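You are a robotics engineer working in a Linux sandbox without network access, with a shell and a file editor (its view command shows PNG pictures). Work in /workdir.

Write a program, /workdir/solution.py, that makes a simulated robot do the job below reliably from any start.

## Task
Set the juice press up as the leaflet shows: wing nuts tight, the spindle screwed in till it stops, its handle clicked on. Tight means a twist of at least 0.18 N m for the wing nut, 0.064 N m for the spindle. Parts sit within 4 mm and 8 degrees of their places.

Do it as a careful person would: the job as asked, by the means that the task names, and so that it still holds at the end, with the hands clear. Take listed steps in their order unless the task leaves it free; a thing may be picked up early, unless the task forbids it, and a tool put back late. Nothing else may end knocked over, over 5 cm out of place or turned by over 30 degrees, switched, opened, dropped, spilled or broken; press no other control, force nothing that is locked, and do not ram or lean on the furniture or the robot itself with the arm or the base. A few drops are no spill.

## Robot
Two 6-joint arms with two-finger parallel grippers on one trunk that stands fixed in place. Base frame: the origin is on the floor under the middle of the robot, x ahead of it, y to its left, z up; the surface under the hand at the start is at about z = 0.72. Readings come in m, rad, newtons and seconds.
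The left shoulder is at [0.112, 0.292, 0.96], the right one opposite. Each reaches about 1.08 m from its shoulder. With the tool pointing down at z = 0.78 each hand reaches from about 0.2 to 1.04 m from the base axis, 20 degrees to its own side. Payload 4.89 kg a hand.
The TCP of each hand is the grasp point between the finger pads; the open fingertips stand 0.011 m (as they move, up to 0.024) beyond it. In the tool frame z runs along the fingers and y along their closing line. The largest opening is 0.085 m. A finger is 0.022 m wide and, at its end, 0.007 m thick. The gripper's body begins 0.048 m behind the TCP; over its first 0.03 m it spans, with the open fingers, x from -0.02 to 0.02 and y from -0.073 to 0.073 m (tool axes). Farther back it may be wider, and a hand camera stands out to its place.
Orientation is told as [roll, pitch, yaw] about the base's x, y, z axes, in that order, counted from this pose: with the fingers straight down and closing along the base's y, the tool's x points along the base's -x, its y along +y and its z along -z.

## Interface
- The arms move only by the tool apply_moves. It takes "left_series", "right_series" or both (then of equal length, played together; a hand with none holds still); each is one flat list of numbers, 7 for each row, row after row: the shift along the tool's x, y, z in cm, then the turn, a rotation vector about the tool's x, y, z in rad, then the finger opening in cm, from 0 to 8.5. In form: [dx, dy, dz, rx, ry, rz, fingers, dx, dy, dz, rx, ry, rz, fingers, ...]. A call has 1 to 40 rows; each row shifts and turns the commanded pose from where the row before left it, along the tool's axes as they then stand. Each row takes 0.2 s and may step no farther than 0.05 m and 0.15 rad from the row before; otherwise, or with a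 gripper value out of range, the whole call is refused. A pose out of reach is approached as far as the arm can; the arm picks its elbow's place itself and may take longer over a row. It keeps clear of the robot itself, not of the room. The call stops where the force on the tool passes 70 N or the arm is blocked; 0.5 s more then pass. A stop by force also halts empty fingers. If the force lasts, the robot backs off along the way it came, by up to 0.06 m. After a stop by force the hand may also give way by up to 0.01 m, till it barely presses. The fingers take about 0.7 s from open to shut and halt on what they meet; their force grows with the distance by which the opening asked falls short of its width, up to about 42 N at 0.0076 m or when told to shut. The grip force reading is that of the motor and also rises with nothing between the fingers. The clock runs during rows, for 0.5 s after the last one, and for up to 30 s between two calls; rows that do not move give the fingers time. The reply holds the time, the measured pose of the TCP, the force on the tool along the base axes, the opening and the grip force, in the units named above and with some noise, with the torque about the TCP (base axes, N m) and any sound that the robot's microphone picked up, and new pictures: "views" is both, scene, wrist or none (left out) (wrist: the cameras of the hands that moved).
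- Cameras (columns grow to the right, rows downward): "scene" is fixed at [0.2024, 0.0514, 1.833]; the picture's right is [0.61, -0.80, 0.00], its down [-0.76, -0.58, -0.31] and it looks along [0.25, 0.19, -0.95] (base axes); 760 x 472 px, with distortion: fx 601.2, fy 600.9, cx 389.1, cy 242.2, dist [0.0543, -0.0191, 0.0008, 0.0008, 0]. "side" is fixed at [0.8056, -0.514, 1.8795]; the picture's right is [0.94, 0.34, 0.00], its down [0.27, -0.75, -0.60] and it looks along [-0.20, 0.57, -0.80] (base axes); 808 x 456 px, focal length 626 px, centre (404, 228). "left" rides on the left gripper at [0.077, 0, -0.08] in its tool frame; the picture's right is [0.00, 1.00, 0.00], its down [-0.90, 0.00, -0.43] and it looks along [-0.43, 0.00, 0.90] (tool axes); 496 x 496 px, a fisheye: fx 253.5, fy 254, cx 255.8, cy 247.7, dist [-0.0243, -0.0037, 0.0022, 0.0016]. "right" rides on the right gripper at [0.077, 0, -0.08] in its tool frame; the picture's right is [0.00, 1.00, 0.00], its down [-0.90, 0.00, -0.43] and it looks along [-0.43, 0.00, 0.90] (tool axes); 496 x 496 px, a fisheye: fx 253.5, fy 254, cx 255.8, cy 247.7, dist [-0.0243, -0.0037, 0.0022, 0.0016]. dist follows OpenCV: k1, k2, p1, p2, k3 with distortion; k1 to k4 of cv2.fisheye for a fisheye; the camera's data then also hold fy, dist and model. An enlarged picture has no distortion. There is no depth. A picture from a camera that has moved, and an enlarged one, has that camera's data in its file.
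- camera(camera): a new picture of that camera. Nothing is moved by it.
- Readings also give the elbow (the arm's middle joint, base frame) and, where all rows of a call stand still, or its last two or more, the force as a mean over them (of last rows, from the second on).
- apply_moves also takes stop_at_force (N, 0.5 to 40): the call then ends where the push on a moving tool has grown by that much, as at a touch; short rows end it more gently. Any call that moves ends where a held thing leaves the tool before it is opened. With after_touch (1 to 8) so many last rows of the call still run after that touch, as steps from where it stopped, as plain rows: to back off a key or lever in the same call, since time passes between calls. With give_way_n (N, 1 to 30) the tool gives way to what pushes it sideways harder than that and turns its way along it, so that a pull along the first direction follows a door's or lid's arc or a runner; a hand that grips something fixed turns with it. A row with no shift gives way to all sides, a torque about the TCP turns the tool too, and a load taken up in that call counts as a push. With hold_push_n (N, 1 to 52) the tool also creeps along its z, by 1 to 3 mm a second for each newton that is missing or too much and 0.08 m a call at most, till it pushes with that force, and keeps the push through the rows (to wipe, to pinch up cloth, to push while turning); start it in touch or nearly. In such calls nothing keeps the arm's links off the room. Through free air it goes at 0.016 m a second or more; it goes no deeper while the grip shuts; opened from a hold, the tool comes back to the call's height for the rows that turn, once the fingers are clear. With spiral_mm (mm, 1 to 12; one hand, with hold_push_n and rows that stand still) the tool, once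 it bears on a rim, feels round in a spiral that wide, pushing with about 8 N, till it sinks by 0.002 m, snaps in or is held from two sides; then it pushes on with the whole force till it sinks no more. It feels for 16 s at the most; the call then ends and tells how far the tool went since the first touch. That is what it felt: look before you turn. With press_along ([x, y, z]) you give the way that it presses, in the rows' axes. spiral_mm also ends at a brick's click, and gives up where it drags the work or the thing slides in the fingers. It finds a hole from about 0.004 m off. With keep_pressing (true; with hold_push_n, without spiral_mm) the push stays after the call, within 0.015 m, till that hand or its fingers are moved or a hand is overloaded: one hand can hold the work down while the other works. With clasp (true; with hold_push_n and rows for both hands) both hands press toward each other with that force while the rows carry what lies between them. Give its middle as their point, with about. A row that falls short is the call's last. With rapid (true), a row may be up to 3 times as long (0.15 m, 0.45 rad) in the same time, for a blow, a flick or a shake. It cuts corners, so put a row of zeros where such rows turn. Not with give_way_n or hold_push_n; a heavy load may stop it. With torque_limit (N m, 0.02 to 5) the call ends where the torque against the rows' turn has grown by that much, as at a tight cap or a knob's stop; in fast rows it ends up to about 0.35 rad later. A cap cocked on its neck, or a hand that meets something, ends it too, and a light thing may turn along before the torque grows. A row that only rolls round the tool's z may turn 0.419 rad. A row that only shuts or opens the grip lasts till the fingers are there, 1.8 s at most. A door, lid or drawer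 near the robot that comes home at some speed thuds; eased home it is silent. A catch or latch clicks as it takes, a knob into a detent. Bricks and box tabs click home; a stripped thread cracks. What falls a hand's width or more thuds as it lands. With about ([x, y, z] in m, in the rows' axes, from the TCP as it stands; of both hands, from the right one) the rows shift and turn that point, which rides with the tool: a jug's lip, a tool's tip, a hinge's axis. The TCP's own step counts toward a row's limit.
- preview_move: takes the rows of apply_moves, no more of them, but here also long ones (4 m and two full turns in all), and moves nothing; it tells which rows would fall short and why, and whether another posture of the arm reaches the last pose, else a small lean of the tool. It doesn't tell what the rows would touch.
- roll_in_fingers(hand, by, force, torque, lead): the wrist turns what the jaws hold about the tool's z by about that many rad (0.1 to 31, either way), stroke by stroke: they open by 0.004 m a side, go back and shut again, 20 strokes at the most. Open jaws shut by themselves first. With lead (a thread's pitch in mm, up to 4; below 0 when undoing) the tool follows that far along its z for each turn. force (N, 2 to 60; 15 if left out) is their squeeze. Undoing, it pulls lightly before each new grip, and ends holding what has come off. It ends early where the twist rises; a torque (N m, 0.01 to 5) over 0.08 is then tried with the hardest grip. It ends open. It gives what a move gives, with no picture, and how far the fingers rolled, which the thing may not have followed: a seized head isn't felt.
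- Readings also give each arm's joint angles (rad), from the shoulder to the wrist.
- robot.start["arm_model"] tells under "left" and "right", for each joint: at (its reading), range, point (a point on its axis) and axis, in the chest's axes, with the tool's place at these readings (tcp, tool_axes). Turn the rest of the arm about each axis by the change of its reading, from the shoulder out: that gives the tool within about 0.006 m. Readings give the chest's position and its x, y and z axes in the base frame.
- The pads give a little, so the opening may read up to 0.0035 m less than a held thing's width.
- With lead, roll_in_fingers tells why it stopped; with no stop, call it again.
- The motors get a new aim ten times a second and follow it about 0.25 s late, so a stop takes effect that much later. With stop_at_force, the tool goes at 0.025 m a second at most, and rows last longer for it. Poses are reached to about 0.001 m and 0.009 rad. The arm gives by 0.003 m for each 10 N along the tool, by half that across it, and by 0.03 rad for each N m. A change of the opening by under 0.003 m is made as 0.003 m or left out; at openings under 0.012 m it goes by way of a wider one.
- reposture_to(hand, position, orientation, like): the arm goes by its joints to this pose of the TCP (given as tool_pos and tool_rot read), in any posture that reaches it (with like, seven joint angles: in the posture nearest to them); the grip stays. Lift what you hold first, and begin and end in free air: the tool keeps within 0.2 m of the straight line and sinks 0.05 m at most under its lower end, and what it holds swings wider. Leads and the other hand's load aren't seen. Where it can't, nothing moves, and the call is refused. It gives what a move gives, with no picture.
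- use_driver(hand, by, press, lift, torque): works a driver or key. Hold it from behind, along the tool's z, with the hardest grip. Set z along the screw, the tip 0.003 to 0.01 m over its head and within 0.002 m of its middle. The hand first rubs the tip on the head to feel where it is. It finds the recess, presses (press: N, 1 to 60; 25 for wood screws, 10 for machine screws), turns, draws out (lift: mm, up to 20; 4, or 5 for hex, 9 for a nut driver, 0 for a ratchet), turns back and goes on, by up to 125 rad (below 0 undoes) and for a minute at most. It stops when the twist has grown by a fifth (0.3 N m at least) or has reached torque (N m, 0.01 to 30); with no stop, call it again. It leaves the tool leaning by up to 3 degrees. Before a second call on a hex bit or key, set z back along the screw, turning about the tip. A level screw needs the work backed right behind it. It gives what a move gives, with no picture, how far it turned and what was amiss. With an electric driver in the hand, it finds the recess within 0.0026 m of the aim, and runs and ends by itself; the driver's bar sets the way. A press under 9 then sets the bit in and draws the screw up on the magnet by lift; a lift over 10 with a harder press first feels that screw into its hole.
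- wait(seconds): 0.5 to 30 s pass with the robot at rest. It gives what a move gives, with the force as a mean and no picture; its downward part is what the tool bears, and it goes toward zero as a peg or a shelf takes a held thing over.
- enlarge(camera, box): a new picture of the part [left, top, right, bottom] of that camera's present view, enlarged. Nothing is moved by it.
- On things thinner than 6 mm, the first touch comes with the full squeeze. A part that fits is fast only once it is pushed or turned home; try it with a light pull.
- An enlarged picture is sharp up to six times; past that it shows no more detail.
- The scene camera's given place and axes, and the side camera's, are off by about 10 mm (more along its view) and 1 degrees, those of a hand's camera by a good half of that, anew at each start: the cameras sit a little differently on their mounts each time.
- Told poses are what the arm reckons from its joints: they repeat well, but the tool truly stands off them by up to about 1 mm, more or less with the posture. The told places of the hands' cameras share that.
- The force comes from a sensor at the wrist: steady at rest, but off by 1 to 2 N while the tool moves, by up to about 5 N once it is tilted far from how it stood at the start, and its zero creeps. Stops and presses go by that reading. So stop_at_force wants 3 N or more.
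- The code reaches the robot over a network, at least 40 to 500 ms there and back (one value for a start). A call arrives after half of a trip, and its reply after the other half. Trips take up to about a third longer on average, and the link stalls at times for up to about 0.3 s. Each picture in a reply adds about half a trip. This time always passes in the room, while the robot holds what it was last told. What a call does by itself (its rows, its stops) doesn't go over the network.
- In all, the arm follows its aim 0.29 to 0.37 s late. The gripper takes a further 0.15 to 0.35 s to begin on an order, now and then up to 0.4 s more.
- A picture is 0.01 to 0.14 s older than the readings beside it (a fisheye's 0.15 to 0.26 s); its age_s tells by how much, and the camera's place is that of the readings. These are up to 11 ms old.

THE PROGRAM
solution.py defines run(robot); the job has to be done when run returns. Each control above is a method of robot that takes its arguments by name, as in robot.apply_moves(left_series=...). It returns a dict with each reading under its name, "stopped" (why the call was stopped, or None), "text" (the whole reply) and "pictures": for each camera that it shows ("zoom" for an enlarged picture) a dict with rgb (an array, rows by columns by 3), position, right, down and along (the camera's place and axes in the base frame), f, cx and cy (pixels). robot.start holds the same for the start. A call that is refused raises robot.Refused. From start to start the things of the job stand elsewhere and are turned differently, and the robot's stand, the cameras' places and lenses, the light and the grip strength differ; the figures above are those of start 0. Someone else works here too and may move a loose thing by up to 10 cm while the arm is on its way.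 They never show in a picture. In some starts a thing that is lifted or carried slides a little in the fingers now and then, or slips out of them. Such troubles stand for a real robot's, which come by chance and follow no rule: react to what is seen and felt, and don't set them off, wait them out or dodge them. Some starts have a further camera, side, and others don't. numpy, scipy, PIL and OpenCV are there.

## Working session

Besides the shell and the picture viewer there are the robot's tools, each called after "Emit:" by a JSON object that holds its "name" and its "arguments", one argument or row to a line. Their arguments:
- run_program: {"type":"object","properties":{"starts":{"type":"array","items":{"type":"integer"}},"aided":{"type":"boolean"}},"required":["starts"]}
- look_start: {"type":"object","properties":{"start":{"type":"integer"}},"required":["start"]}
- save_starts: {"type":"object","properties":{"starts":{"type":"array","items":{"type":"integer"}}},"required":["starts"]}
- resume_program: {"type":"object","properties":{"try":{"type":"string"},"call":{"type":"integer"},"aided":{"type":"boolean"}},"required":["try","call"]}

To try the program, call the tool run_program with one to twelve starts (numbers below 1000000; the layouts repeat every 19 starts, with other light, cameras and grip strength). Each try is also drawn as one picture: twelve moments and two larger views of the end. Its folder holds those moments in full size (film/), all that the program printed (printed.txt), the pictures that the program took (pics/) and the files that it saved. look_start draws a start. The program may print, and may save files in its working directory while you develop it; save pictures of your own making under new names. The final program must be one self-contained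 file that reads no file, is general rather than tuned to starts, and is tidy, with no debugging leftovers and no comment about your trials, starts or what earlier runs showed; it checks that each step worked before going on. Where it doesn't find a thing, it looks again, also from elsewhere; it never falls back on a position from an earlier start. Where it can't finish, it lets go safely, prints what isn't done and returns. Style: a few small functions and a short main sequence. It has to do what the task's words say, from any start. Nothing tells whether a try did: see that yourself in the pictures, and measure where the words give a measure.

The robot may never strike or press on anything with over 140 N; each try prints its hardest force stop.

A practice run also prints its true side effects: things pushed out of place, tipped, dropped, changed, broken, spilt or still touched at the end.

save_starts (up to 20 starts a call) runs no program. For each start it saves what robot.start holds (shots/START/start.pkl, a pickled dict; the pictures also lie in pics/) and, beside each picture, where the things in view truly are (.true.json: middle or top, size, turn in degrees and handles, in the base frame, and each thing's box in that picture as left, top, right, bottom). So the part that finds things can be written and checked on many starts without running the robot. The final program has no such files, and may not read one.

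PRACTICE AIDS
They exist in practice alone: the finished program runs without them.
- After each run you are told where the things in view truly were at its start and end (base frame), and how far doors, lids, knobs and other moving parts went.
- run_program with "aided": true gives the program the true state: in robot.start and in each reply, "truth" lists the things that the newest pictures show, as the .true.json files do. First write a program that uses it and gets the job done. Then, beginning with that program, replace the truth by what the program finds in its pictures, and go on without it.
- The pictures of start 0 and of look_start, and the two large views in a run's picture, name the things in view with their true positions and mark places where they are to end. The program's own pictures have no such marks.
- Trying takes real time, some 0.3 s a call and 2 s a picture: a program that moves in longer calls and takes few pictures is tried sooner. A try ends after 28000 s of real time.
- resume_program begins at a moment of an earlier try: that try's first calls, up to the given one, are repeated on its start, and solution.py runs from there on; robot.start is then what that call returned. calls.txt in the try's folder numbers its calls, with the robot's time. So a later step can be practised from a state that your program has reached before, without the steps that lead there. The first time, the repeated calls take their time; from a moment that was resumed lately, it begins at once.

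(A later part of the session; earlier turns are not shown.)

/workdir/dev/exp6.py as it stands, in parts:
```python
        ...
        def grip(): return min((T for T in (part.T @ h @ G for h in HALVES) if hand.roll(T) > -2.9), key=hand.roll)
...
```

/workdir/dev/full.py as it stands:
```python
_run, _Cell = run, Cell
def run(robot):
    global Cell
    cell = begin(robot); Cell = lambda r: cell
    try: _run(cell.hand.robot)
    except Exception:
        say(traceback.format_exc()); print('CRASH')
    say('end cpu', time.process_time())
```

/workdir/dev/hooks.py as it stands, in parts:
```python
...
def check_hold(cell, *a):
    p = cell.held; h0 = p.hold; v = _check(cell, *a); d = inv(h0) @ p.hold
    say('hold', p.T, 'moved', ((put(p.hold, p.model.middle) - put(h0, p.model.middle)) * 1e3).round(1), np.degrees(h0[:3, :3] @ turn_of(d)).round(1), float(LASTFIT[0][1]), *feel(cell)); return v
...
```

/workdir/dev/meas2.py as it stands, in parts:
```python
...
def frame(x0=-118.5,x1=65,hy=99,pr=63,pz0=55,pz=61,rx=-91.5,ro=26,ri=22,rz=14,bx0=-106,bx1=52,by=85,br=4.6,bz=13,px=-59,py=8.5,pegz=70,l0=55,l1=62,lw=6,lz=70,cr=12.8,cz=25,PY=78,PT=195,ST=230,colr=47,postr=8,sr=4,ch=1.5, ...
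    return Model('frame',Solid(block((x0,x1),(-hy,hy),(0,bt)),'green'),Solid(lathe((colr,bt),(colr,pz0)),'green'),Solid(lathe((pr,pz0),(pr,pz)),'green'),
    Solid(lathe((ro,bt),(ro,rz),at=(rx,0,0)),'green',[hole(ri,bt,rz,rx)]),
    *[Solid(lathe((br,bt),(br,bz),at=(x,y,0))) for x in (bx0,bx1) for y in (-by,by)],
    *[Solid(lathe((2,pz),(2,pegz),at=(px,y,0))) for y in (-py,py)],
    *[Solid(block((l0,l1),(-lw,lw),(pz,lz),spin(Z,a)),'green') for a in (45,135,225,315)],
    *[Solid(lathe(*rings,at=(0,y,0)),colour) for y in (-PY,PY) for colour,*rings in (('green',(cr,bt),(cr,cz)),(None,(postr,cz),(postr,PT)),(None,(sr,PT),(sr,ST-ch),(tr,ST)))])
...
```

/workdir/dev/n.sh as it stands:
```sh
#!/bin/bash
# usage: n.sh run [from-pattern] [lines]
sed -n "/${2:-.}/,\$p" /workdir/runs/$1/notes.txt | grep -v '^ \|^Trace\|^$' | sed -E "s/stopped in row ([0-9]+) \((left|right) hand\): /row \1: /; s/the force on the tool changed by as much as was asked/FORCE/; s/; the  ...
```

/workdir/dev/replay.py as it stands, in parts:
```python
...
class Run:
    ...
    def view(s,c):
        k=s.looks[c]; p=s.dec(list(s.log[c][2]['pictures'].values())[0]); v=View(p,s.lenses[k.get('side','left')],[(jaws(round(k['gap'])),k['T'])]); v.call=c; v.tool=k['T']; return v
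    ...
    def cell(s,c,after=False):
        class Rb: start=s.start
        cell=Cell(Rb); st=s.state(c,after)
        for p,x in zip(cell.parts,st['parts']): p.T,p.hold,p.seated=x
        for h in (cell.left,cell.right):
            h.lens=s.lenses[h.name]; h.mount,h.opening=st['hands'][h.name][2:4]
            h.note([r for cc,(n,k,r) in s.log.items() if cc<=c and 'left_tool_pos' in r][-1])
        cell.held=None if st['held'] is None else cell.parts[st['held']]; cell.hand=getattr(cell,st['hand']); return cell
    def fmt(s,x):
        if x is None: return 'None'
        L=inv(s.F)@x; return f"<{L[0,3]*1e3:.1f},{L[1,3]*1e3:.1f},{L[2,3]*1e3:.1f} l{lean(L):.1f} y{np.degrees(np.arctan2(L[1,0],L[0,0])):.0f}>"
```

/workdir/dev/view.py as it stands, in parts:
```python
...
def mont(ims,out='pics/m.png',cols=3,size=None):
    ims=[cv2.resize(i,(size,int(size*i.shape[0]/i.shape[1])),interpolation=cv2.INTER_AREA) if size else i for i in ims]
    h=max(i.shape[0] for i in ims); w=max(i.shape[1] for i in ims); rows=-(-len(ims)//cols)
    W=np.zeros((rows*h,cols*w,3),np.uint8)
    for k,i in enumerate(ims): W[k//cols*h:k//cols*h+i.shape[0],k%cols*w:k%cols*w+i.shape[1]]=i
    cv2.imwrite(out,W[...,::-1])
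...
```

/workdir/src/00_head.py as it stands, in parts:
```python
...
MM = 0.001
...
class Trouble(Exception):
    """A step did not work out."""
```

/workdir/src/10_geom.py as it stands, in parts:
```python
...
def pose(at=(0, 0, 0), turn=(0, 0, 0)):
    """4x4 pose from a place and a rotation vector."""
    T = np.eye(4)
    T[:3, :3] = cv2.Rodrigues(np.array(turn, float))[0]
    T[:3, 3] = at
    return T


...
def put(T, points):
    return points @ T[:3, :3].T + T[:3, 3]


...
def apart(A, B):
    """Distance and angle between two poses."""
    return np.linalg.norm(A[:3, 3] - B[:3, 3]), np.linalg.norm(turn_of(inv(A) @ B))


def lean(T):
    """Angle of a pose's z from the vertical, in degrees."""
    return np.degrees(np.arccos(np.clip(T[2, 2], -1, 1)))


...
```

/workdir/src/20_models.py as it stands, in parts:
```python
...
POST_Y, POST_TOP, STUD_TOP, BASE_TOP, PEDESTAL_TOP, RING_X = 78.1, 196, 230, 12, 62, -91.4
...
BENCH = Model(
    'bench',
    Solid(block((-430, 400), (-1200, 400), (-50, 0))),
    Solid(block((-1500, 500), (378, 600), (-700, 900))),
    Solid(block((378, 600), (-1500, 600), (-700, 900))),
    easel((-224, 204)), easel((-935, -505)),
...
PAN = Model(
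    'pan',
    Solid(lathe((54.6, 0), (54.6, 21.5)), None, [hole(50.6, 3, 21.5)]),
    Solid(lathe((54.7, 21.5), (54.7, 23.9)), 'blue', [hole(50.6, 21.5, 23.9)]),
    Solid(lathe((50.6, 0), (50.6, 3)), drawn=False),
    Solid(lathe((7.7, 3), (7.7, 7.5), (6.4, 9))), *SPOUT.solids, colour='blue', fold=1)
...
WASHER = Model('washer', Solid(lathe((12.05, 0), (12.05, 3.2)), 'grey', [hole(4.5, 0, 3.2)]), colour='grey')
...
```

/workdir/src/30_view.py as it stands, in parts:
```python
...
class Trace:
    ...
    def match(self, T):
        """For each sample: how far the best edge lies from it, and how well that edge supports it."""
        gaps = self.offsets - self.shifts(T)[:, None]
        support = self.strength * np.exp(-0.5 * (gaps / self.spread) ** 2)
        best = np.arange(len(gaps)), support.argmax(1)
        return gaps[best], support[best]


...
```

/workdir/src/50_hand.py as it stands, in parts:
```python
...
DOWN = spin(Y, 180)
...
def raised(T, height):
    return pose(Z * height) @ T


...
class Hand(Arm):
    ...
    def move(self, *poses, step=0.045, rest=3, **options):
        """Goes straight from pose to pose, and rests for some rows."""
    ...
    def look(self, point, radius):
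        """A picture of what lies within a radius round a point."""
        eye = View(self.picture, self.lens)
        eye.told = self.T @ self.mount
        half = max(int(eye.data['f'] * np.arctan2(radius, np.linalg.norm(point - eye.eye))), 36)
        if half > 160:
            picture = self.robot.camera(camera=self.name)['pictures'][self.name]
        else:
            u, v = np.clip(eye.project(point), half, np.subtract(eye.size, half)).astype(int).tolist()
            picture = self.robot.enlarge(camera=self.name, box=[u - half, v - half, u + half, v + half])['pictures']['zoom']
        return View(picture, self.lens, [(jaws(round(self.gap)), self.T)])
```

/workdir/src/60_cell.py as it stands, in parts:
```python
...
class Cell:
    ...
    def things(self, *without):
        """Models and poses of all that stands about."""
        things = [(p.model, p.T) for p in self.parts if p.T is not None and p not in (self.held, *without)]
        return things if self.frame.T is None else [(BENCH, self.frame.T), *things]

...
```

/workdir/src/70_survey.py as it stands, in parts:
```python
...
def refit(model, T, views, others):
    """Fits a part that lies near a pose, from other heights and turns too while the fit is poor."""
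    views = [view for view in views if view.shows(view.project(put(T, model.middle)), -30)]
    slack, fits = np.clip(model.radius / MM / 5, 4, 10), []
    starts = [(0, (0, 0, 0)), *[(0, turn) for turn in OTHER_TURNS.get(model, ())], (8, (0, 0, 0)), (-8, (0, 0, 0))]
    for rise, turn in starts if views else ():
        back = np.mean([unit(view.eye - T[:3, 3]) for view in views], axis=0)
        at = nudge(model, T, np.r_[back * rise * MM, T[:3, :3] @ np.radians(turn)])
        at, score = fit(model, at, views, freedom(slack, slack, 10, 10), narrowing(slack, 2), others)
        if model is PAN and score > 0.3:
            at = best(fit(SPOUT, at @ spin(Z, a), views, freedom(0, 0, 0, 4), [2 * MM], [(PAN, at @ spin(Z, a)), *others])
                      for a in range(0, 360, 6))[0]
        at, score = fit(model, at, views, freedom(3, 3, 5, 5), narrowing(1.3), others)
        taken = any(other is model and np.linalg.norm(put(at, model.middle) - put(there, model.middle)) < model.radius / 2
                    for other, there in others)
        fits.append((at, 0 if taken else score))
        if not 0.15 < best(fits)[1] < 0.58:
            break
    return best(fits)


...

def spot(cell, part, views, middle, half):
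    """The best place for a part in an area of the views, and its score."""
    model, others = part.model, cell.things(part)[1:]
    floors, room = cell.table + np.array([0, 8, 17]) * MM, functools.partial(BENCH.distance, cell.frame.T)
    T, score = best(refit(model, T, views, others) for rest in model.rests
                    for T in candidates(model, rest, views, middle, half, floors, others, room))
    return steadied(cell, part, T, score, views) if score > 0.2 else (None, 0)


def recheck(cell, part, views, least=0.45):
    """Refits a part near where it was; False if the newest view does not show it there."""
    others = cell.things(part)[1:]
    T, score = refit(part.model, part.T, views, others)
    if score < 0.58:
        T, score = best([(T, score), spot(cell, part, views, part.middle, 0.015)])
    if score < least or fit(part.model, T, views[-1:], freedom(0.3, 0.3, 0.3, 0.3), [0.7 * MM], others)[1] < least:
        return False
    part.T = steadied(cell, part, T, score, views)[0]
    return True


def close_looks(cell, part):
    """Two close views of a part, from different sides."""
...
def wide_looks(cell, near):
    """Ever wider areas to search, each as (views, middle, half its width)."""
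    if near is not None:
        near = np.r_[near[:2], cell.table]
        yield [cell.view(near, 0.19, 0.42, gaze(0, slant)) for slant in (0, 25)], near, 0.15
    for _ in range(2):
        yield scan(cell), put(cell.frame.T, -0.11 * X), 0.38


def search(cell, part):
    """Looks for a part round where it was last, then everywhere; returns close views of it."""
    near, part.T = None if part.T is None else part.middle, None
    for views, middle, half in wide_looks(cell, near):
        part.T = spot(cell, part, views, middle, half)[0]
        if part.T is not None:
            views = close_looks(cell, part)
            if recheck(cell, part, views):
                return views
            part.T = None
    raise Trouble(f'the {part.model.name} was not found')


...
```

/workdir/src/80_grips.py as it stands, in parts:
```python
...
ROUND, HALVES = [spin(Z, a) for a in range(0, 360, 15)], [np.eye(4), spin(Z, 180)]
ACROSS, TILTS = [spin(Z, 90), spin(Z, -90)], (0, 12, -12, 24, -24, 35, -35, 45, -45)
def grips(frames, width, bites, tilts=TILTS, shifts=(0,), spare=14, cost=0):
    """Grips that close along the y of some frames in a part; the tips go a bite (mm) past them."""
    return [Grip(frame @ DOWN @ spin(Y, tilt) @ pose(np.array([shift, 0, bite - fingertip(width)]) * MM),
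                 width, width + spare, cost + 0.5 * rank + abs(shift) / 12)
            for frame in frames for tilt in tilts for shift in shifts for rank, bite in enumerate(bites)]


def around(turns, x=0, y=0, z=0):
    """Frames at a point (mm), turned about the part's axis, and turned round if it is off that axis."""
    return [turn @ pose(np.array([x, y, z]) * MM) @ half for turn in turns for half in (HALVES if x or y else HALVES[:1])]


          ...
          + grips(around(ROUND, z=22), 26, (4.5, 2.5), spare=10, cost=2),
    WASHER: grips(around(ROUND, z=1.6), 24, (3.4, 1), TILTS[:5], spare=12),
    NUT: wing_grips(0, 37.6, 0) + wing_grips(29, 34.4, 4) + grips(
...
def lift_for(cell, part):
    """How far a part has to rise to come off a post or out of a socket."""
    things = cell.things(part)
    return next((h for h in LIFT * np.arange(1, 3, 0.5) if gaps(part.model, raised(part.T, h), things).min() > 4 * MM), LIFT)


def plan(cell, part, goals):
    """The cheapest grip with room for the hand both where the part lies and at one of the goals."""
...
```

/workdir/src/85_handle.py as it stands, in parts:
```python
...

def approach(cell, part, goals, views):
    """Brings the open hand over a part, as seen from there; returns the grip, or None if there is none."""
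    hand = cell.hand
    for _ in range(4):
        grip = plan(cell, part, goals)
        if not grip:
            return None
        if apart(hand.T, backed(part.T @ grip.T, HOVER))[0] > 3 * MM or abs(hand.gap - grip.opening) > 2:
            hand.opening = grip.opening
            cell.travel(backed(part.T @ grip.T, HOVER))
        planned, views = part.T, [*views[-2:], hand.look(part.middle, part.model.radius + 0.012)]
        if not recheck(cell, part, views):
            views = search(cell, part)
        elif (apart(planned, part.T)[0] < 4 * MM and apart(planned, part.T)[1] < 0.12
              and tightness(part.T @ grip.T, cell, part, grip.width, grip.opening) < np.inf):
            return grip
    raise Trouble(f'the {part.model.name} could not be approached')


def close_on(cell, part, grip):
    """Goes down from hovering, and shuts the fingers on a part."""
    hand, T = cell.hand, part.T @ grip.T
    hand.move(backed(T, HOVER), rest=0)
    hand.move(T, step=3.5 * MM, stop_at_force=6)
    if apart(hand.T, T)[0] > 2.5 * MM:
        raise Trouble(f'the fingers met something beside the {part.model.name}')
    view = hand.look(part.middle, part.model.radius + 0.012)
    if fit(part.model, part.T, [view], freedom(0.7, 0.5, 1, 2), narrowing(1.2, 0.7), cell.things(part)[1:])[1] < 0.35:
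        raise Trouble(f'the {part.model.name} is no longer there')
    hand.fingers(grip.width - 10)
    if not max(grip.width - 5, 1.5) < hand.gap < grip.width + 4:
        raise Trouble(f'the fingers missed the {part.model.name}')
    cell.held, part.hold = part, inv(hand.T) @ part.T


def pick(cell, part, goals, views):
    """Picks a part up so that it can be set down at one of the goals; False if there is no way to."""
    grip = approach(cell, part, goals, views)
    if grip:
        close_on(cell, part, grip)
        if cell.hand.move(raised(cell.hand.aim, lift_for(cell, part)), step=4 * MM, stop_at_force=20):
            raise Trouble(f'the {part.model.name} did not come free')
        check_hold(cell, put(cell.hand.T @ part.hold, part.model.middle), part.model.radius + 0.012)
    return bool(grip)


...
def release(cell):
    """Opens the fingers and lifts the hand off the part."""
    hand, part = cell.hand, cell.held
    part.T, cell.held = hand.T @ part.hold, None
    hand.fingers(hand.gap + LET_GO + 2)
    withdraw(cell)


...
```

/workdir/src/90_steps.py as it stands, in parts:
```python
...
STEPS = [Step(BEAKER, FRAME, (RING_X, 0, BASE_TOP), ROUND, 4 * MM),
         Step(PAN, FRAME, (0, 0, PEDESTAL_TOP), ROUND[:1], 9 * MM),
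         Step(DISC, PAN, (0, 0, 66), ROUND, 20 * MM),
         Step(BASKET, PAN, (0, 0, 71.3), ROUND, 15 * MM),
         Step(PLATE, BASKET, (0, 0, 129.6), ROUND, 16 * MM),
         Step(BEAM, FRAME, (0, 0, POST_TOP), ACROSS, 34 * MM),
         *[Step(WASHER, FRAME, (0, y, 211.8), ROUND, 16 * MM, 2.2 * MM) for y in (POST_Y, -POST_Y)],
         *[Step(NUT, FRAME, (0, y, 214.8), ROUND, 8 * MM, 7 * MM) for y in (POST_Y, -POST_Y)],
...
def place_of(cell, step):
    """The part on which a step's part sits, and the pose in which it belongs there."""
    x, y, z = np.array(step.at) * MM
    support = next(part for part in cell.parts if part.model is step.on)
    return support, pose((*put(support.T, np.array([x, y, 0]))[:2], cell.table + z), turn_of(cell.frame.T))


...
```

Emit:
{"name": "run_program", "arguments": {
  "starts": [0,1,3,7,9,12]
}}

```text
start 0: the program ran to its end; ended at 443 s after 203 calls; force stops 0; side effects: none; picture: runs/017_start0/film.png
truly, at the start (base frame, m): juice beaker middle [0.422, 0.456, 0.741], turned -54.0 degrees; juice pan middle [0.624, 0.44, 0.732], turned 19.0 degrees; drain disc middle [0.379, 0.183, 0.725], turned -52.0 degrees; press basket middle [0.324, 0.316, 0.757], turned 106.0 degrees; pressing plate middle [0.552, 0.585, 0.736], turned -8.0 degrees; cross beam middle [0.69, 0.022, 0.751], turned -90.0 degrees; washer middle [0.445, 0.082, 0.738], turned -90.0 degrees; washer middle [0.445, 0.017, 0.738], turned -90.0 degrees; wing nut middle [0.68, 0.162, 0.728], turned 125.0 degrees; wing nut middle [0.563, -0.079, 0.736], turned 1.0 degrees; spindle middle [0.535, -0.043, 0.784], turned -90.0 degrees; press handle middle [0.678, 0.264, 0.729], turned 69.0 degrees; mill seal middle [0.61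, -0.14, 0.76], turned -13.0 degrees; cone sieve middle [0.52, -0.164, 0.76], turned 89.0 degrees; parts board middle [0.568, 0.022, 0.74], turned -90.0 degrees; brass collar middle [0.595, -0.195, 0.76], turned -124.0 degrees
truly, at the end (base frame, m): juice beaker middle [0.483, 0.262, 0.753], turned -129.0 degrees; juice pan middle [0.559, 0.268, 0.8], turned -79.0 degrees; drain disc middle [0.379, 0.183, 0.725], turned -52.0 degrees; press basket middle [0.324, 0.316, 0.757], turned 106.0 degrees; pressing plate middle [0.552, 0.585, 0.736], turned -8.0 degrees; cross beam middle [0.69, 0.022, 0.751], turned -90.0 degrees; washer middle [0.445, 0.082, 0.738], turned -90.0 degrees; washer middle [0.445, 0.017, 0.738], turned -90.0 degrees; wing nut middle [0.68, 0.162, 0.728], turned 125.0 degrees; wing nut middle [0.563, -0.079, 0.736], turned 1.0 degrees; spindle middle [0.535, -0.043, 0.784], turned -90.0 degrees; press handle middle [0.678, 0.264, 0.729], turned 69.0 degrees
pan, attempt 1: there is no room to set the pan down
pan, attempt 2: the arm did not arrive: stopped in row 6 (left hand): the held thing left the tool; the commanded pose is now the measured one
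pan, attempt 3: the pan is not in the hand
pan, attempt 4: the pan was not found
pan, attempt 5: the pan was not found
pan, attempt 6: the pan was not found
pan, attempt 7: the pan was not found
Stopped: the pan could not be fitted. Not fitted: pan, drain disc, basket, pressing plate, cross beam, washer, washer, wing nut, wing nut, spindle, handle

start 1: the program ran to its end; ended at 580 s after 270 calls; force stops 0; side effects: none; picture: runs/017_start1/film.png
truly, at the start (base frame, m): juice beaker middle [0.436, 0.496, 0.741], turned 162.0 degrees; juice pan middle [0.7, 0.5, 0.732], turned -95.0 degrees; drain disc middle [0.601, 0.16, 0.733], turned -26.0 degrees; press basket middle [0.395, 0.344, 0.757], turned -108.0 degrees; pressing plate middle [0.562, 0.518, 0.736], turned -16.0 degrees; cross beam middle [0.709, 0.007, 0.746], turned -8.0 degrees; washer middle [0.495, 0.132, 0.738], turned -90.0 degrees; washer middle [0.495, 0.067, 0.738], turned -90.0 degrees; wing nut middle [0.358, -0.02, 0.728], turned 179.0 degrees; wing nut middle [0.362, 0.182, 0.728], turned 51.0 degrees; spindle middle [0.585, 0.007, 0.784], turned -90.0 degrees; press handle middle [0.739, 0.228, 0.729], turned -112.0 degrees; cone sieve middle [0.57, -0.114, 0.76], turned 89.0 degrees
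truly, at the end (base frame, m): juice beaker middle [0.533, 0.312, 0.753], turned 89.0 degrees; juice pan middle [0.611, 0.311, 0.794], turned -91.0 degrees; drain disc middle [0.625, 0.311, 0.791], turned -129.0 degrees; press basket middle [0.626, 0.311, 0.828], turned -18.0 degrees; pressing plate middle [0.625, 0.311, 0.865], turned -95.0 degrees; cross beam middle [0.625, 0.312, 0.928], turned -90.0 degrees; washer middle [0.375, 0.051, 0.721], turned -120.0 degrees; washer middle [0.503, 0.059, 0.736], turned -93.0 degrees; wing nut middle [0.358, -0.02, 0.728], turned 179.0 degrees; wing nut middle [0.362, 0.182, 0.728], turned 51.0 degrees; spindle middle [0.585, 0.006, 0.784], turned -90.0 degrees; press handle middle [0.739, 0.228, 0.729], turned -112.0 degrees
beaker, attempt 1: the beaker is no longer there
washer, attempt 1: the fingers missed the washer
washer, attempt 2: the fingers missed the washer
washer, attempt 3: the fingers missed the washer
washer, attempt 4: the fingers missed the washer
washer, attempt 5: the fingers missed the washer
washer, attempt 6: the washer cannot be reached
washer, attempt 7: the washer cannot be reached
Stopped: the washer could not be fitted. Not fitted: washer, washer, wing nut, wing nut, spindle, handle

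start 3: the program ran to its end; ended at 395 s after 181 calls; force stops 0; side effects: none; picture: runs/017_start3/film.png
truly, at the start (base frame, m): juice beaker middle [0.491, 0.372, 0.741], turned -82.0 degrees; juice pan middle [0.718, 0.438, 0.732], turned 83.0 degrees; drain disc middle [0.401, -0.04, 0.725], turned -136.0 degrees; press basket middle [0.382, 0.423, 0.757], turned 160.0 degrees; pressing plate middle [0.541, 0.52, 0.736], turned -94.0 degrees; cross beam middle [0.498, 0.076, 0.747], turned -10.0 degrees; washer middle [0.545, 0.082, 0.739], turned -90.0 degrees; washer middle [0.545, 0.017, 0.738], turned -90.0 degrees; wing nut middle [0.877, -0.019, 0.728], turned 22.0 degrees; wing nut middle [0.797, 0.213, 0.728], turned -93.0 degrees; spindle middle [0.635, -0.043, 0.784], turned -90.0 degrees; press handle middle [0.453, 0.21, 0.729], turned 90.0 degrees; parts board middle [0.668, 0.022, 0.74], turned -90.0 degrees
truly, at the end (base frame, m): juice beaker middle [0.583, 0.262, 0.753], turned -158.0 degrees; juice pan middle [0.662, 0.262, 0.794], turned -90.0 degrees; drain disc middle [0.677, 0.262, 0.791], turned 14.0 degrees; press basket middle [0.678, 0.262, 0.828], turned 84.0 degrees; pressing plate middle [0.678, 0.261, 0.865], turned -51.0 degrees; cross beam middle [0.675, 0.262, 0.928], turned -90.0 degrees; washer middle [0.545, 0.082, 0.738], turned -90.0 degrees; washer middle [0.536, 0.017, 0.736], turned -86.0 degrees; wing nut middle [0.877, -0.019, 0.728], turned 22.0 degrees; wing nut middle [0.797, 0.213, 0.728], turned -93.0 degrees; spindle middle [0.635, -0.043, 0.784], turned -90.0 degrees; press handle middle [0.453, 0.21, 0.729], turned 90.0 degrees
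washer, attempt 1: the fingers missed the washer
washer, attempt 2: the washer cannot be reached
washer, attempt 3: the washer cannot be reached
washer, attempt 4: the washer cannot be reached
washer, attempt 5: the washer cannot be reached
washer, attempt 6: the washer cannot be reached
washer, attempt 7: the washer cannot be reached
Stopped: the washer could not be fitted. Not fitted: washer, washer, wing nut, wing nut, spindle, handle

start 7: the program ran to its end; ended at 459 s after 197 calls; force stops 0; side effects: none; picture: runs/017_start7/film.png
truly, at the start (base frame, m): juice beaker middle [0.438, 0.496, 0.741], turned 45.0 degrees; juice pan middle [0.738, 0.434, 0.732], turned -80.0 degrees; drain disc middle [0.428, 0.103, 0.725], turned 45.0 degrees; press basket middle [0.52, 0.383, 0.757], turned 106.0 degrees; pressing plate middle [0.601, 0.496, 0.736], turned -180.0 degrees; cross beam middle [0.734, 0.087, 0.74], turned 40.0 degrees; washer middle [0.545, 0.032, 0.738], turned -90.0 degrees; washer middle [0.545, -0.033, 0.738], turned -90.0 degrees; wing nut middle [0.763, -0.027, 0.736], turned 144.0 degrees; wing nut middle [0.752, -0.089, 0.736], turned -125.0 degrees; spindle middle [0.635, -0.093, 0.784], turned -90.0 degrees; press handle middle [0.446, 0.236, 0.729], turned -144.0 degrees; cone sieve middle [0.62, -0.214, 0.76], turned 89.0 degrees; auger middle [0.54, -0.264, 0.76], turned -96.0 degrees; mill seal middle [0.71, -0.19, 0.76], turned -13.0 degrees; parts board middle [0.668, -0.028, 0.74], turned -90.0 degrees
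truly, at the end (base frame, m): juice beaker middle [0.585, 0.212, 0.753], turned -44.0 degrees; juice pan middle [0.661, 0.211, 0.794], turned -90.0 degrees; drain disc middle [0.675, 0.212, 0.791], turned 121.0 degrees; press basket middle [0.675, 0.211, 0.828], turned 106.0 degrees; pressing plate middle [0.674, 0.211, 0.865], turned -121.0 degrees; cross beam middle [0.675, 0.212, 0.928], turned 90.0 degrees; washer middle [0.553, 0.032, 0.736], turned -90.0 degrees; washer middle [0.555, -0.032, 0.735], turned -96.0 degrees; wing nut middle [0.763, -0.027, 0.737], turned 144.0 degrees; wing nut middle [0.751, -0.089, 0.737], turned -125.0 degrees; spindle middle [0.634, -0.093, 0.784], turned -90.0 degrees; press handle middle [0.446, 0.236, 0.729], turned -144.0 degrees
washer, attempt 1: the fingers missed the washer
washer, attempt 2: the fingers missed the washer
washer, attempt 3: the washer cannot be reached
washer, attempt 4: the washer cannot be reached
washer, attempt 5: the washer cannot be reached
washer, attempt 6: the washer cannot be reached
washer, attempt 7: the washer cannot be reached
Stopped: the washer could not be fitted. Not fitted: washer, washer, wing nut, wing nut, spindle, handle

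start 9: the program ran to its end; ended at 487 s after 217 calls; force stops 0; side effects: none; picture: runs/017_start9/film.png
truly, at the start (base frame, m): juice beaker middle [0.358, 0.287, 0.741], turned 56.0 degrees; juice pan middle [0.666, 0.5, 0.732], turned 55.0 degrees; drain disc middle [0.556, 0.076, 0.733], turned -172.0 degrees; press basket middle [0.474, 0.44, 0.757], turned -55.0 degrees; pressing plate middle [0.486, 0.561, 0.736], turned 91.0 degrees; cross beam middle [0.645, 0.117, 0.748], turned -35.0 degrees; washer middle [0.495, 0.082, 0.738], turned -90.0 degrees; washer middle [0.495, 0.017, 0.738], turned -90.0 degrees; wing nut middle [0.642, -0.004, 0.736], turned 109.0 degrees; wing nut middle [0.452, 0.249, 0.728], turned -52.0 degrees; spindle middle [0.585, -0.043, 0.784], turned -90.0 degrees; press handle middle [0.368, 0.061, 0.729], turned 130.0 degrees; cone sieve middle [0.57, -0.164, 0.76], turned 89.0 degrees; parts board middle [0.618, 0.022, 0.74], turned -90.0 degrees; auger middle [0.49, -0.214, 0.76], turned -96.0 degrees; mill seal middle [0.66, -0.14, 0.76], turned -13.0 degrees
truly, at the end (base frame, m): juice beaker middle [0.535, 0.263, 0.753], turned -35.0 degrees; juice pan middle [0.611, 0.262, 0.794], turned -89.0 degrees; drain disc middle [0.625, 0.262, 0.791], turned -143.0 degrees; press basket middle [0.626, 0.262, 0.828], turned -54.0 degrees; pressing plate middle [0.625, 0.263, 0.865], turned 148.0 degrees; cross beam middle [0.624, 0.262, 0.928], turned -90.0 degrees; washer middle [0.506, 0.083, 0.735], turned -109.0 degrees; washer middle [0.504, 0.016, 0.736], turned -90.0 degrees; wing nut middle [0.642, -0.004, 0.737], turned 109.0 degrees; wing nut middle [0.452, 0.249, 0.728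], turned -52.0 degrees; spindle middle [0.585, -0.043, 0.784], turned -90.0 degrees; press handle middle [0.335, 0.061, 0.729], turned 150.0 degrees
washer, attempt 1: the fingers missed the washer
washer, attempt 2: the fingers missed the washer
washer, attempt 3: the washer cannot be reached
washer, attempt 4: the washer cannot be reached
washer, attempt 5: the washer cannot be reached
washer, attempt 6: the washer cannot be reached
washer, attempt 7: the washer cannot be reached
Stopped: the washer could not be fitted. Not fitted: washer, washer, wing nut, wing nut, spindle, handle

start 12: the program ran to its end; ended at 554 s after 244 calls; force stops 0; side effects: none; picture: runs/017_start12/film.png
truly, at the start (base frame, m): juice beaker middle [0.516, 0.586, 0.741], turned -102.0 degrees; juice pan middle [0.75, 0.493, 0.732], turned -91.0 degrees; drain disc middle [0.608, 0.482, 0.725], turned 46.0 degrees; press basket middle [0.452, 0.472, 0.757], turned -114.0 degrees; pressing plate middle [0.69, 0.613, 0.736], turned -88.0 degrees; cross beam middle [0.782, 0.176, 0.745], turned 105.0 degrees; washer middle [0.545, 0.132, 0.738], turned -90.0 degrees; washer middle [0.545, 0.067, 0.738], turned -90.0 degrees; wing nut middle [0.539, 0.0, 0.736], turned 24.0 degrees; wing nut middle [0.422, 0.165, 0.728], turned -123.0 degrees; spindle middle [0.635, 0.007, 0.784], turned -90.0 degrees; press handle middle [0.69, 0.138, 0.737], turned -124.0 degrees; cone sieve middle [0.62, -0.114, 0.76], turned 89.0 degrees; auger middle [0.54, -0.164, 0.76], turned -96.0 degrees; mill seal middle [0.71, -0.09, 0.76], turned -13.0 degrees; parts board middle [0.668, 0.072, 0.74], turned -90.0 degrees
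truly, at the end (base frame, m): juice beaker middle [0.585, 0.312, 0.753], turned -140.0 degrees; juice pan middle [0.661, 0.311, 0.794], turned -91.0 degrees; drain disc middle [0.675, 0.311, 0.791], turned -60.0 degrees; press basket middle [0.676, 0.311, 0.828], turned -23.0 degrees; pressing plate middle [0.675, 0.311, 0.865], turned -134.0 degrees; cross beam middle [0.675, 0.311, 0.928], turned -90.0 degrees; washer middle [0.548, 0.125, 0.738], turned -92.0 degrees; washer middle [0.534, 0.068, 0.734], turned -97.0 degrees; wing nut middle [0.424, -0.007, 0.728], turned -123.0 degrees; wing nut middle [0.422, 0.165, 0.728], turned -123.0 degrees; spindle middle [0.638, 0.007, 0.784], turned -90.0 degrees; press handle middle [0.692, 0.138, 0.737], turned -124.0 degrees
washer, attempt 1: the fingers missed the washer
washer, attempt 2: the fingers missed the washer
washer, attempt 3: the washer did not come free
washer, attempt 4: the washer is not in the hand
washer, attempt 5: the fingers missed the washer
washer, attempt 6: the fingers missed the washer
washer, attempt 7: the fingers missed the washer
Stopped: the washer could not be fitted. Not fitted: washer, washer, wing nut, wing nut, spindle, handle
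```

```bash
cd /workdir && W=170 dev/n.sh 017_start3 'DONE cross' 12; echo; W=170 dev/n.sh 009_start9 'find washer' 8; echo;  W=200 dev/n.sh 017_start0 'DONE beaker' 14; python - <<'EOF'
exec(open('/workdir/dev/replay.py').read())
for d in ['017_start3','017_start7','017_start9','017_start1']:
    R=Run(d)
    import re
    for l in open(R.d+'/notes.txt'):
        if 'missed the washer' in l:
            c=int(re.match(r'\[(\d+)',l).group(1)); r=R.log[c][2]; print(d,c,r['left_finger_gap'],r['left_finger_force'],r['left_force'],R.log[c][1]['left_series'][-1])
EOF
```

```text
[134 298s] do DONE cross beam
[138 305s]   find washer <-130.1,-245.0,16.9 l0.8 y-0> 0.848
[140 308s]   approach Grip(w24 c0.5 tilt0) <-130.2,-245.0,16.8 l1.1 y-0> 0.89 lean 1
[144 316s]    close_on TROUBLE the fingers missed the washer
[150 326s]   find washer <-137.6,-244.7,13.4 l22.8 y-0> 0.701
[150 326s]   approach None <-137.6,-244.7,13.4 l22.8 y-0> 0.701 lean 7
[150 326s]   put_aside False washer <-137.6,-244.7,13.4 l22.8 y-0>
[150 326s]   fit_on TROUBLE the washer cannot be reached
[156 338s]   find washer <-137.7,-244.9,13.6 l32.7 y-0> 0.847
[156 338s]   approach None <-137.7,-244.9,13.6 l32.7 y-0> 0.847 lean 6
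[156 338s]   put_aside False washer <-137.7,-244.9,13.6 l32.7 y-0>
[156 338s]   fit_on TROUBLE the washer cannot be reached

[132 310s] find washer <-130.2,-245.2,16.7 l1.2 y0> 0.868
[134 313s] approach Grip(w24 c0.0 tilt0) <-130.2,-245.2,16.5 l1.2 y0> 0.912 lean 1
[137 321s] close_on gap 24.0 F [0.1,1.3,0.2] off [0.0,0.3,1.2]
[139 324s] hold <-131.0,-245.3,36.2 l1.2 y0> moved [-0.5,-0.3,-0.0] [0.4,-0.1,-0.0] 0.804 gap 24.0 F [0.3,1.3,-0.2]
[141 330s]  hold <-0.7,77.8,244.3 l0.2 y105> moved [0.1,0.4,0.0] [0.1,0.2,-0.1] 0.779 gap 24.0 F [0.2,1.4,-0.3]
[141 330s] carry <0.3,77.7,214.0 l0.0 y105> 0.608 lean 0
[143 336s] lower <0.1,77.9,213.3 l0.2 y105> gap 24.0 F [-0.4,0.8,0.0]
[145 341s] release gap 32.0 F [-0.8,0.7,-0.6]

[39 99s] do DONE beaker
[43 107s]   find pan <45.1,190.4,-0.0 l0.0 y109> 0.71
[45 112s]   approach Grip(w4 c0.0 tilt12) <45.1,190.3,0.3 l0.0 y109> 0.691 lean 12
[49 122s]   close_on gap 4.0 F [0.3,0.8,-0.1] off [0.7,0.8,-0.1]
[51 125s]   hold <48.9,190.3,14.3 l12.8 y146> moved [0.3,-0.2,6.2] [0.7,-9.7,-38.3] 0.402 gap 2.4 F [0.8,-0.1,-1.2]
[51 125s]    carry TROUBLE there is no room to set the pan down
[53 129s]  hold <43.9,194.9,37.3 l9.4 y109> moved [3.7,3.2,16.7] [-9.8,12.5,38.9] 0.675 gap 2.4 F [0.0,0.9,-2.1]
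[55 138s]    hold <4.5,-0.5,74.4 l11.2 y-21> moved [1.9,3.9,10.0] [-6.7,6.2,21.3] 0.635 gap 2.9 F [-0.4,-0.4,-0.8]
[56 140s]      ! {} row 6: the held thing left the tool[] F [-0.3,-1.1,0.9] M [0.18,-0.11,-0.01]
[56 140s]    carry TROUBLE the arm did not arrive: row 6: the held thing left the tool
[100 228s]     search TROUBLE the pan was not found
[134 298s]     search TROUBLE the pan was not found
[168 368s]     search TROUBLE the pan was not found
[202 439s]     search TROUBLE the pan was not found
017_start3 144 0.0137 0.1 [-0.1, -0.3, 0.3] 1.4
017_start7 146 0.014 0.8 [1.0, 0.7, 2.0] 1.4
017_start7 162 0.014 0.3 [-1.0, 1.5, 0.5] 1.4
017_start9 144 0.014 0.4 [-0.2, 1.3, 1.8] 1.4
017_start9 160 0.014 0.6 [1.3, 0.8, 2.9] 1.4
017_start1 155 0.0136 0.1 [-0.5, 0.8, 5.7] 1.4
017_start1 167 0.0136 0.1 [-0.5, 1.0, 3.9] 1.4
017_start1 179 0.014 0.2 [1.1, -0.1, 1.3] 1.4
017_start1 195 0.014 0.1 [1.0, 0.1, -0.1] 1.4
017_start1 211 0.014 0.0 [0.1, 1.1, 5.8] 1.4
```

```bash
cd /workdir && python - <<'EOF'
exec(open('/workdir/dev/replay.py').read())
def show(d,a,b):
    R=Run(d); print(d)
    for c in range(a,b+1):
        n,k,r=R.log[c]
        if 'left_tool_pos' in r:
            T=pose(r['left_tool_pos'],Rotation.from_euler('xyz',r['left_tool_rot']).as_rotvec())@DOWN
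            s=np.reshape(k['left_series'],(-1,7))
            print(' ',c,r['time_s'],R.fmt(T),'gap',r['left_finger_gap'],r['left_finger_force'],r['left_force'],len(s),s.sum(0)[:3].round(2),s[-1,-1],r['stopped'])
show('017_start3',139,145); show('009_start9',133,138); show('017_start0',44,52)
R=Run('017_start3'); R0=Run('017_start0')
mont([R.view(143).rgb,R.view(149).rgb,R0.view(48).rgb,R0.view(51).rgb,R0.view(53).rgb,R0.view(55).rgb],3,400) if False else None
import inspect; print(inspect.getsource(mont)); print([c for c in R.looks if 139<c<152],[c for c in R0.looks if 44<c<60])
EOF
```

```text
017_start3
  139 308.3 <-130.1,-244.8,100.7 l179.1 y90> gap 0.0367 0.0 [0.3, -0.3, 0.3] 6 [-5.38  0.01  8.61] 3.6 None
  141 309.7 <-128.9,-245.1,100.9 l178.8 y90> gap 0.0367 0.0 [0.5, -0.5, -0.4] 1 [ 0.01  0.1  -0.03] 3.6 None
  142 314.6 <-129.4,-243.8,42.1 l178.8 y90> gap 0.0367 0.1 [-0.4, -0.4, 0.2] 21 [0.09 0.   6.  ] 3.6 None
  144 316.5 <-129.4,-243.8,42.2 l178.8 y90> gap 0.0137 0.1 [-0.1, -0.3, 0.3] 2 [ 0. -0.  0.] 1.4 None
  145 318.0 <-129.3,-243.8,42.2 l178.8 y90> gap 0.0194 0.0 [-0.2, -0.3, 0.5] 2 [ 0. -0.  0.] 1.97 None
009_start9
  133 313.2 <-130.3,-244.0,98.0 l178.8 y75> gap 0.0356 0.1 [-0.3, 1.4, 0.4] 6 [-5.24  0.45  8.84] 3.6 None
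  135 314.5 <-130.9,-244.9,99.1 l178.8 y75> gap 0.0356 0.0 [-0.3, 1.8, 0.0] 1 [-0.07 -0.01 -0.03] 3.6 None
  136 319.4 <-130.3,-244.3,39.4 l178.8 y75> gap 0.0356 0.0 [0.0, 1.7, 0.4] 21 [0.12 0.   6.  ] 3.6 None
  137 321.2 <-130.2,-244.4,39.5 l178.8 y75> gap 0.024 29.3 [0.1, 1.3, 0.2] 2 [-0.  0.  0.] 1.4 None
  138 323.7 <-130.6,-244.1,59.2 l178.8 y75> gap 0.024 30.0 [0.3, 1.3, -0.2] 9 [-0.04  0.01 -2.  ] 1.4 None
017_start0
  44 111.8 <25.5,239.3,90.0 l168.1 y-161> gap 0.02 0.0 [-0.6, 0.5, 0.2] 7 [-4.77  4.   12.43] 2.0 None
  46 114.3 <25.6,239.3,91.1 l168.1 y-161> gap 0.02 0.1 [-0.5, 0.5, -0.4] 1 [ 0.01 -0.01 -0.08] 2.0 None
  47 119.5 <26.0,239.8,30.6 l168.1 y-161> gap 0.02 0.1 [0.0, 0.8, 0.0] 21 [ 1.25 -0.    5.87] 2.0 None
  49 121.8 <26.0,239.9,30.6 l168.1 y-161> gap 0.004 38.4 [0.3, 0.8, -0.1] 2 [ 0. -0.  0.] 0.0 None
  50 124.6 <26.1,239.9,50.4 l168.1 y-161> gap 0.0024 36.6 [0.8, -0.1, -1.2] 9 [-0.41  0.   -1.96] 0.0 None
  52 129.0 <25.4,239.4,90.6 l168.1 y-161> gap 0.0024 36.2 [0.0, 0.9, -2.1] 11 [-0.83  0.   -3.91] 0.0 None
def mont(ims,out='pics/m.png',cols=3,size=None):
    ims=[cv2.resize(i,(size,int(size*i.shape[0]/i.shape[1])),interpolation=cv2.INTER_AREA) if size else i for i in ims]
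    h=max(i.shape[0] for i in ims); w=max(i.shape[1] for i in ims); rows=-(-len(ims)//cols)
    W=np.zeros((rows*h,cols*w,3),np.uint8)
    for k,i in enumerate(ims): W[k//cols*h:k//cols*h+i.shape[0],k%cols*w:k%cols*w+i.shape[1]]=i
    cv2.imwrite(out,W[...,::-1])

[140, 143, 148, 150] [45, 48, 51, 53, 55, 58]
```

```bash
cd /workdir && python - <<'EOF'
exec(open('/workdir/dev/replay.py').read())
R0=Run('017_start0')
mont([R0.view(c).rgb for c in (48,51,53,55,58)]+[cv2.imread('runs/017_start0/film/'+sorted(__import__('os').listdir('runs/017_start0/film'))[-1])[...,::-1]],size=420)
EOF
ls runs/017_start0/film; W=200 dev/n.sh 009_start0 'find pan' 6
```

```text
00_0s.png
01_19s.png
02_64s.png
03_83s.png
04_104s.png
05_129s.png
06_169s.png
07_201s.png
08_253s.png
09_304s.png
10_383s.png
11_443s.png
[42 107s] find pan <44.9,190.7,0.2 l0.0 y109> 0.71
[44 112s] approach Grip(w4 c0.0 tilt12) <44.9,190.6,0.4 l0.0 y109> 0.693 lean 12
[47 121s] close_on gap 3.5 F [0.4,0.9,0.8] off [-0.1,0.1,-0.8]
[49 124s] hold <45.1,191.3,21.3 l0.5 y109> moved [-0.4,0.6,-0.2] [0.3,-0.3,-0.2] 0.667 gap 3.5 F [0.1,0.6,-2.1]
[51 131s]  hold <-0.3,0.6,85.2 l0.3 y-1> moved [-0.1,-0.8,-0.3] [0.4,0.1,0.6] 0.617 gap 3.5 F [0.0,0.0,-0.8]
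[51 131s] carry <-0.1,0.0,62.0 l0.0 y-0> 0.499 lean 12
```

View /workdir/pics/m.png

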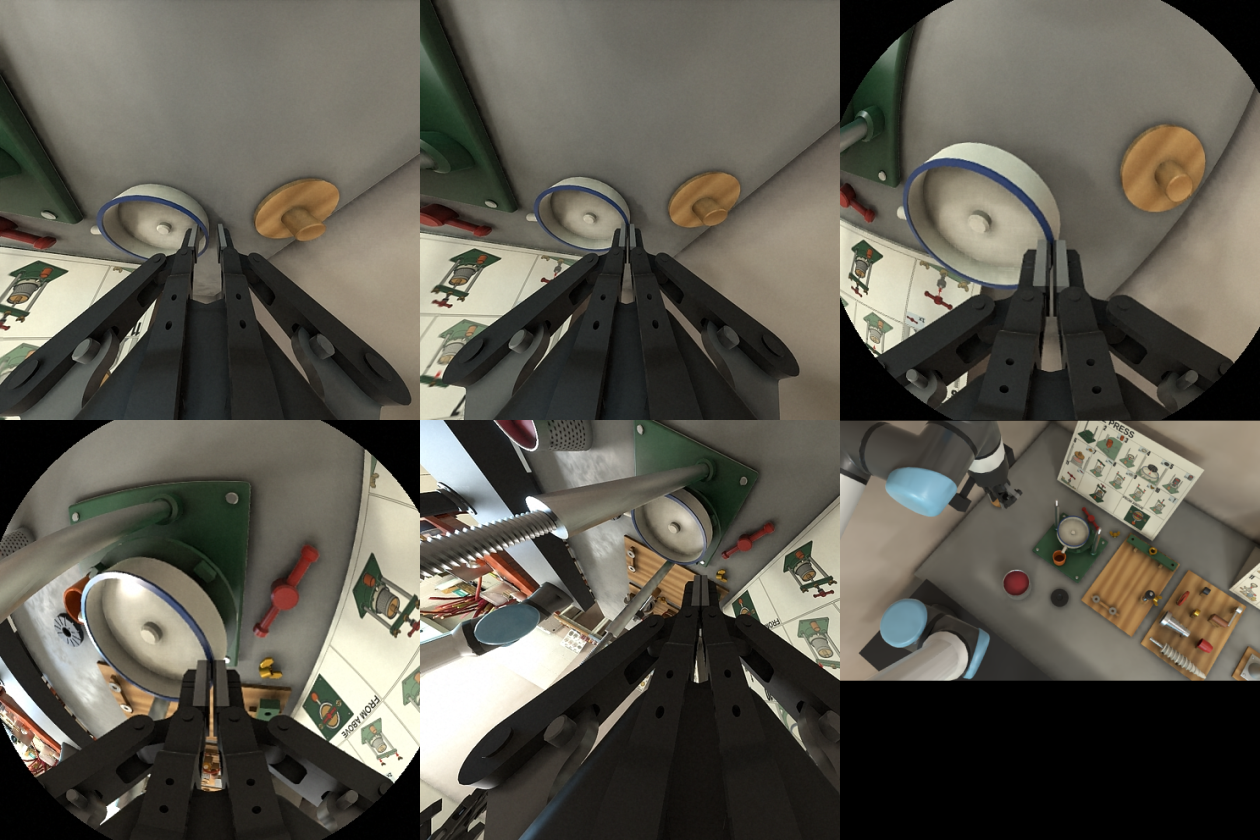

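```bash
cd /workdir && export OMP_NUM_THREADS=1 OPENBLAS_NUM_THREADS=1 && python - <<'EOF'
def sub(f,*pairs):
    s=open(f).read()
    for a,b in zip(pairs[::2],pairs[1::2]):
        assert a in s,(f,a); s=s.replace(a,b)
    open(f,'w').write(s)
open('dev/sub.py','w').write('''def sub(f,*pairs):
    f='/workdir/'+f; s=open(f).read()
    for a,b in zip(pairs[::2],pairs[1::2]):
        assert a in s,(f,a); s=s.replace(a,b)
    open(f,'w').write(s)
''')
sub('src/80_grips.py',"WASHER: grips(around(ROUND, z=1.6), 24, (3.4, 1), TILTS[:5], spare=12),","WASHER: grips(around(ROUND, z=1.6), 24, (3.4, 0.7), TILTS[:7], (0, 5, -5, 8, -8), 12),")
sub('src/90_steps.py',"16 * MM, 2.2 * MM","15 * MM, 3.5 * MM")
sub('src/70_survey.py',"if model is PAN and score > 0.3:","if model is PAN and score > 0.3 and len(views) > 1:",
'''def spot(cell, part, views, middle, half):
    """The best place for a part in an area of the views, and its score."""
    model, others = part.model, cell.things(part)[1:]
    floors, room = cell.table + np.array([0, 8, 17]) * MM, functools.partial(BENCH.distance, cell.frame.T)
''','''def spot(cell, part, views, middle, half, heights=(0, 8, 17)):
    """The best place for a part in an area of the views, at some heights (mm) over the table; its score."""
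    model, others = part.model, cell.things(part)[1:]
    floors, room = cell.table + np.array(heights) * MM, functools.partial(BENCH.distance, cell.frame.T)
''',
"spot(cell, part, views, part.middle, 0.015)])","spot(cell, part, views, part.middle, 0.015, height + np.array([-8, 0, 8]))])",
'''    others = cell.things(part)[1:]
    T, score = refit(part.model, part.T, views, others)''','''    others, height = cell.things(part)[1:], (put(part.T, part.model.corners)[:, 2].min() - cell.table) / MM
    T, score = refit(part.model, part.T, views, others)''',
'''        part.T = spot(cell, part, views, middle, half)[0]
        if part.T is not None:
            views = close_looks(cell, part)
            if recheck(cell, part, views):
                return views
            part.T = None
''','''        finds = [spot(cell, part, views, middle, half), spot(cell, part, views, cell.frame.middle, 0.11, on_press)]
        for part.T, score in sorted(finds, key=lambda found: -found[1]):
            if score:
                views = close_looks(cell, part)
                if recheck(cell, part, views):
                    return views
        part.T = None
''',
'''    for views, middle, half in wide_looks(cell, near):
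''','''    top = max([cell.table + 0.075, *[p.T[2, 3] + 2 * p.model.middle[2] for p in cell.parts if p.seated]])
    on_press = np.arange(BASE_TOP, (top - cell.table) / MM + 10, 12.5)
    for views, middle, half in wide_looks(cell, near):
''')
sub('src/50_hand.py',"if half > 160:","if half > 115:")
sub('src/85_handle.py','''    hand.move(T, step=3.5 * MM, stop_at_force=6)
    if apart(hand.T, T)[0] > 2.5 * MM:
        raise Trouble(f'the fingers met something beside the {part.model.name}')
''','''    for _ in range(2):
        hand.move(T, step=3.5 * MM, stop_at_force=6)
    if apart(hand.T, T)[0] > 2.5 * MM:
        raise Trouble(f'the fingers met something beside the {part.model.name}')
    if part.model is WASHER and cell.room(raised(T, -1.5 * MM), grip.width, part).min() < 0:
        hand.move(raised(T, -4 * MM), step=0.5 * MM, stop_at_force=3)
        hand.move(raised(hand.aim, 0.8 * MM))
''','''    grip = approach(cell, part, goals, views)
    if grip:
        close_on(cell, part, grip)
        if cell.hand.move(raised(cell.hand.aim, lift_for(cell, part)), step=4 * MM, stop_at_force=20):
            raise Trouble(f'the {part.model.name} did not come free')
        check_hold(cell, put(cell.hand.T @ part.hold, part.model.middle), part.model.radius + 0.012)
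    return bool(grip)
''','''    hand, grip = cell.hand, approach(cell, part, goals, views)
    if not grip:
        return False
    close_on(cell, part, grip)
    start, hold = hand.aim, part.hold
    if hand.move(raised(start, lift_for(cell, part)), step=4 * MM, stop_at_force=20):
        raise Trouble(f'the {part.model.name} did not come free')
    check_hold(cell, put(hand.T @ hold, part.model.middle), part.model.radius + 0.012)
    if slid(part, hold) > 4 * MM:
        hand.move(start, step=2.5 * MM, stop_at_force=4)
        release(cell)
        raise Trouble(f'the {part.model.name} slid in the fingers')
    return True
''','''def approach(''','''def slid(part, hold):
    """How far the held part has moved in the fingers since it was held so."""
    points = np.array([0 * Z, 2 * part.model.middle]) if part.model.fold == 0 else part.model.skin
    return np.linalg.norm(put(part.hold, points) - put(hold, points), axis=1).max()


def approach(''')
EOF
python dev/build.py dev/hooks.py dev/full.py; cat > /tmp/t.py <<'EOF'
exec(open('/workdir/dev/replay.py').read())
R=Run('017_start0'); cell=R.cell(70); part=cell.parts[3]; part.T=None
cs=[c for c in R.looks if 58<c<100]; print(cs)
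for vs in (cs[:2],cs[2:4],cs[-8:]):
    views=[R.view(c) for c in vs]; t=time.time()
    T,s=spot(cell,part,views,cell.frame.middle,0.11,np.arange(12,85,12.5)); print(vs,R.fmt(T),s,time.time()-t)
for d,c in (('017_start3',156),('017_start7',-1),('017_start9',-1),('017_start1',-1)):
    R=Run(d); c=max(R.looks) if c<0 else c; cell=R.cell(c,True)
    for part in cell.parts[12:]:
        step=STEPS[6]; sup,place=place_of(cell,step); goals=[(0,raised(place,step.rise)@t) for t in step.turns]; t=time.time()
        g=plan(cell,part,goals); print(d,R.fmt(part.T),g and (round(g.cost,2),round(lean(g.T@DOWN))),round(time.time()-t,1))
EOF
python /tmp/t.py
```

```text
1595 lines
[62, 64, 66, 68, 70, 72, 74, 76, 78, 80, 82, 84, 86, 88, 90, 92, 94, 96, 98]
[62, 64] <-3.1,8.7,68.4 l6.4 y10> 0.6980350096379911 0.5359170436859131
[66, 68] <-1.9,9.7,68.2 l6.0 y10> 0.7472095718764339 0.4269521236419678
[84, 86, 88, 90, 92, 94, 96, 98] <-2.1,10.1,68.9 l6.7 y10> 0.7082870477792174 1.54443359375
017_start3 <-137.7,-244.9,13.6 l32.7 y-0> (1.17, 24) 3.8Traceback (most recent call last):
  File "/tmp/t.py", line 11, in <module>
    g=plan(cell,part,goals); print(d,R.fmt(part.T),g and (round(g.cost,2),round(lean(g.T@DOWN))),round(time.time()-t,1))
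  File "/workdir/src/80_grips.py", line 103, in plan
    if min(gaps(part.model, raised(part.T, h * MM), cell.things(part)).min() for h in (7, 14, 20)) < -2.5 * MM:
       ~~~^^^^^^^^^^^^^^^^^^^^^^^^^^^^^^^^^^^^^^^^^^^^^^^^^^^^^^^^^^^^^^^^^^^^^^^^^^^^^^^^^^^^^^^^
  File "/workdir/src/80_grips.py", line 103, in <genexpr>
    if min(gaps(part.model, raised(part.T, h * MM), cell.things(part)).min() for h in (7, 14, 20)) < -2.5 * MM:
                            ~~~~~~^^^^^^^^^^^^^^^^
  File "/workdir/src/50_hand.py", line 14, in raised
    return pose(Z * height) @ T
           ~~~~~~~~~~~~~~~~~^~~
ValueError: matmul: Input operand 1 does not have enough dimensions (has 0, gufunc core with signature (n?,k),(k,m?)->(n?,m?) requires 1)
```

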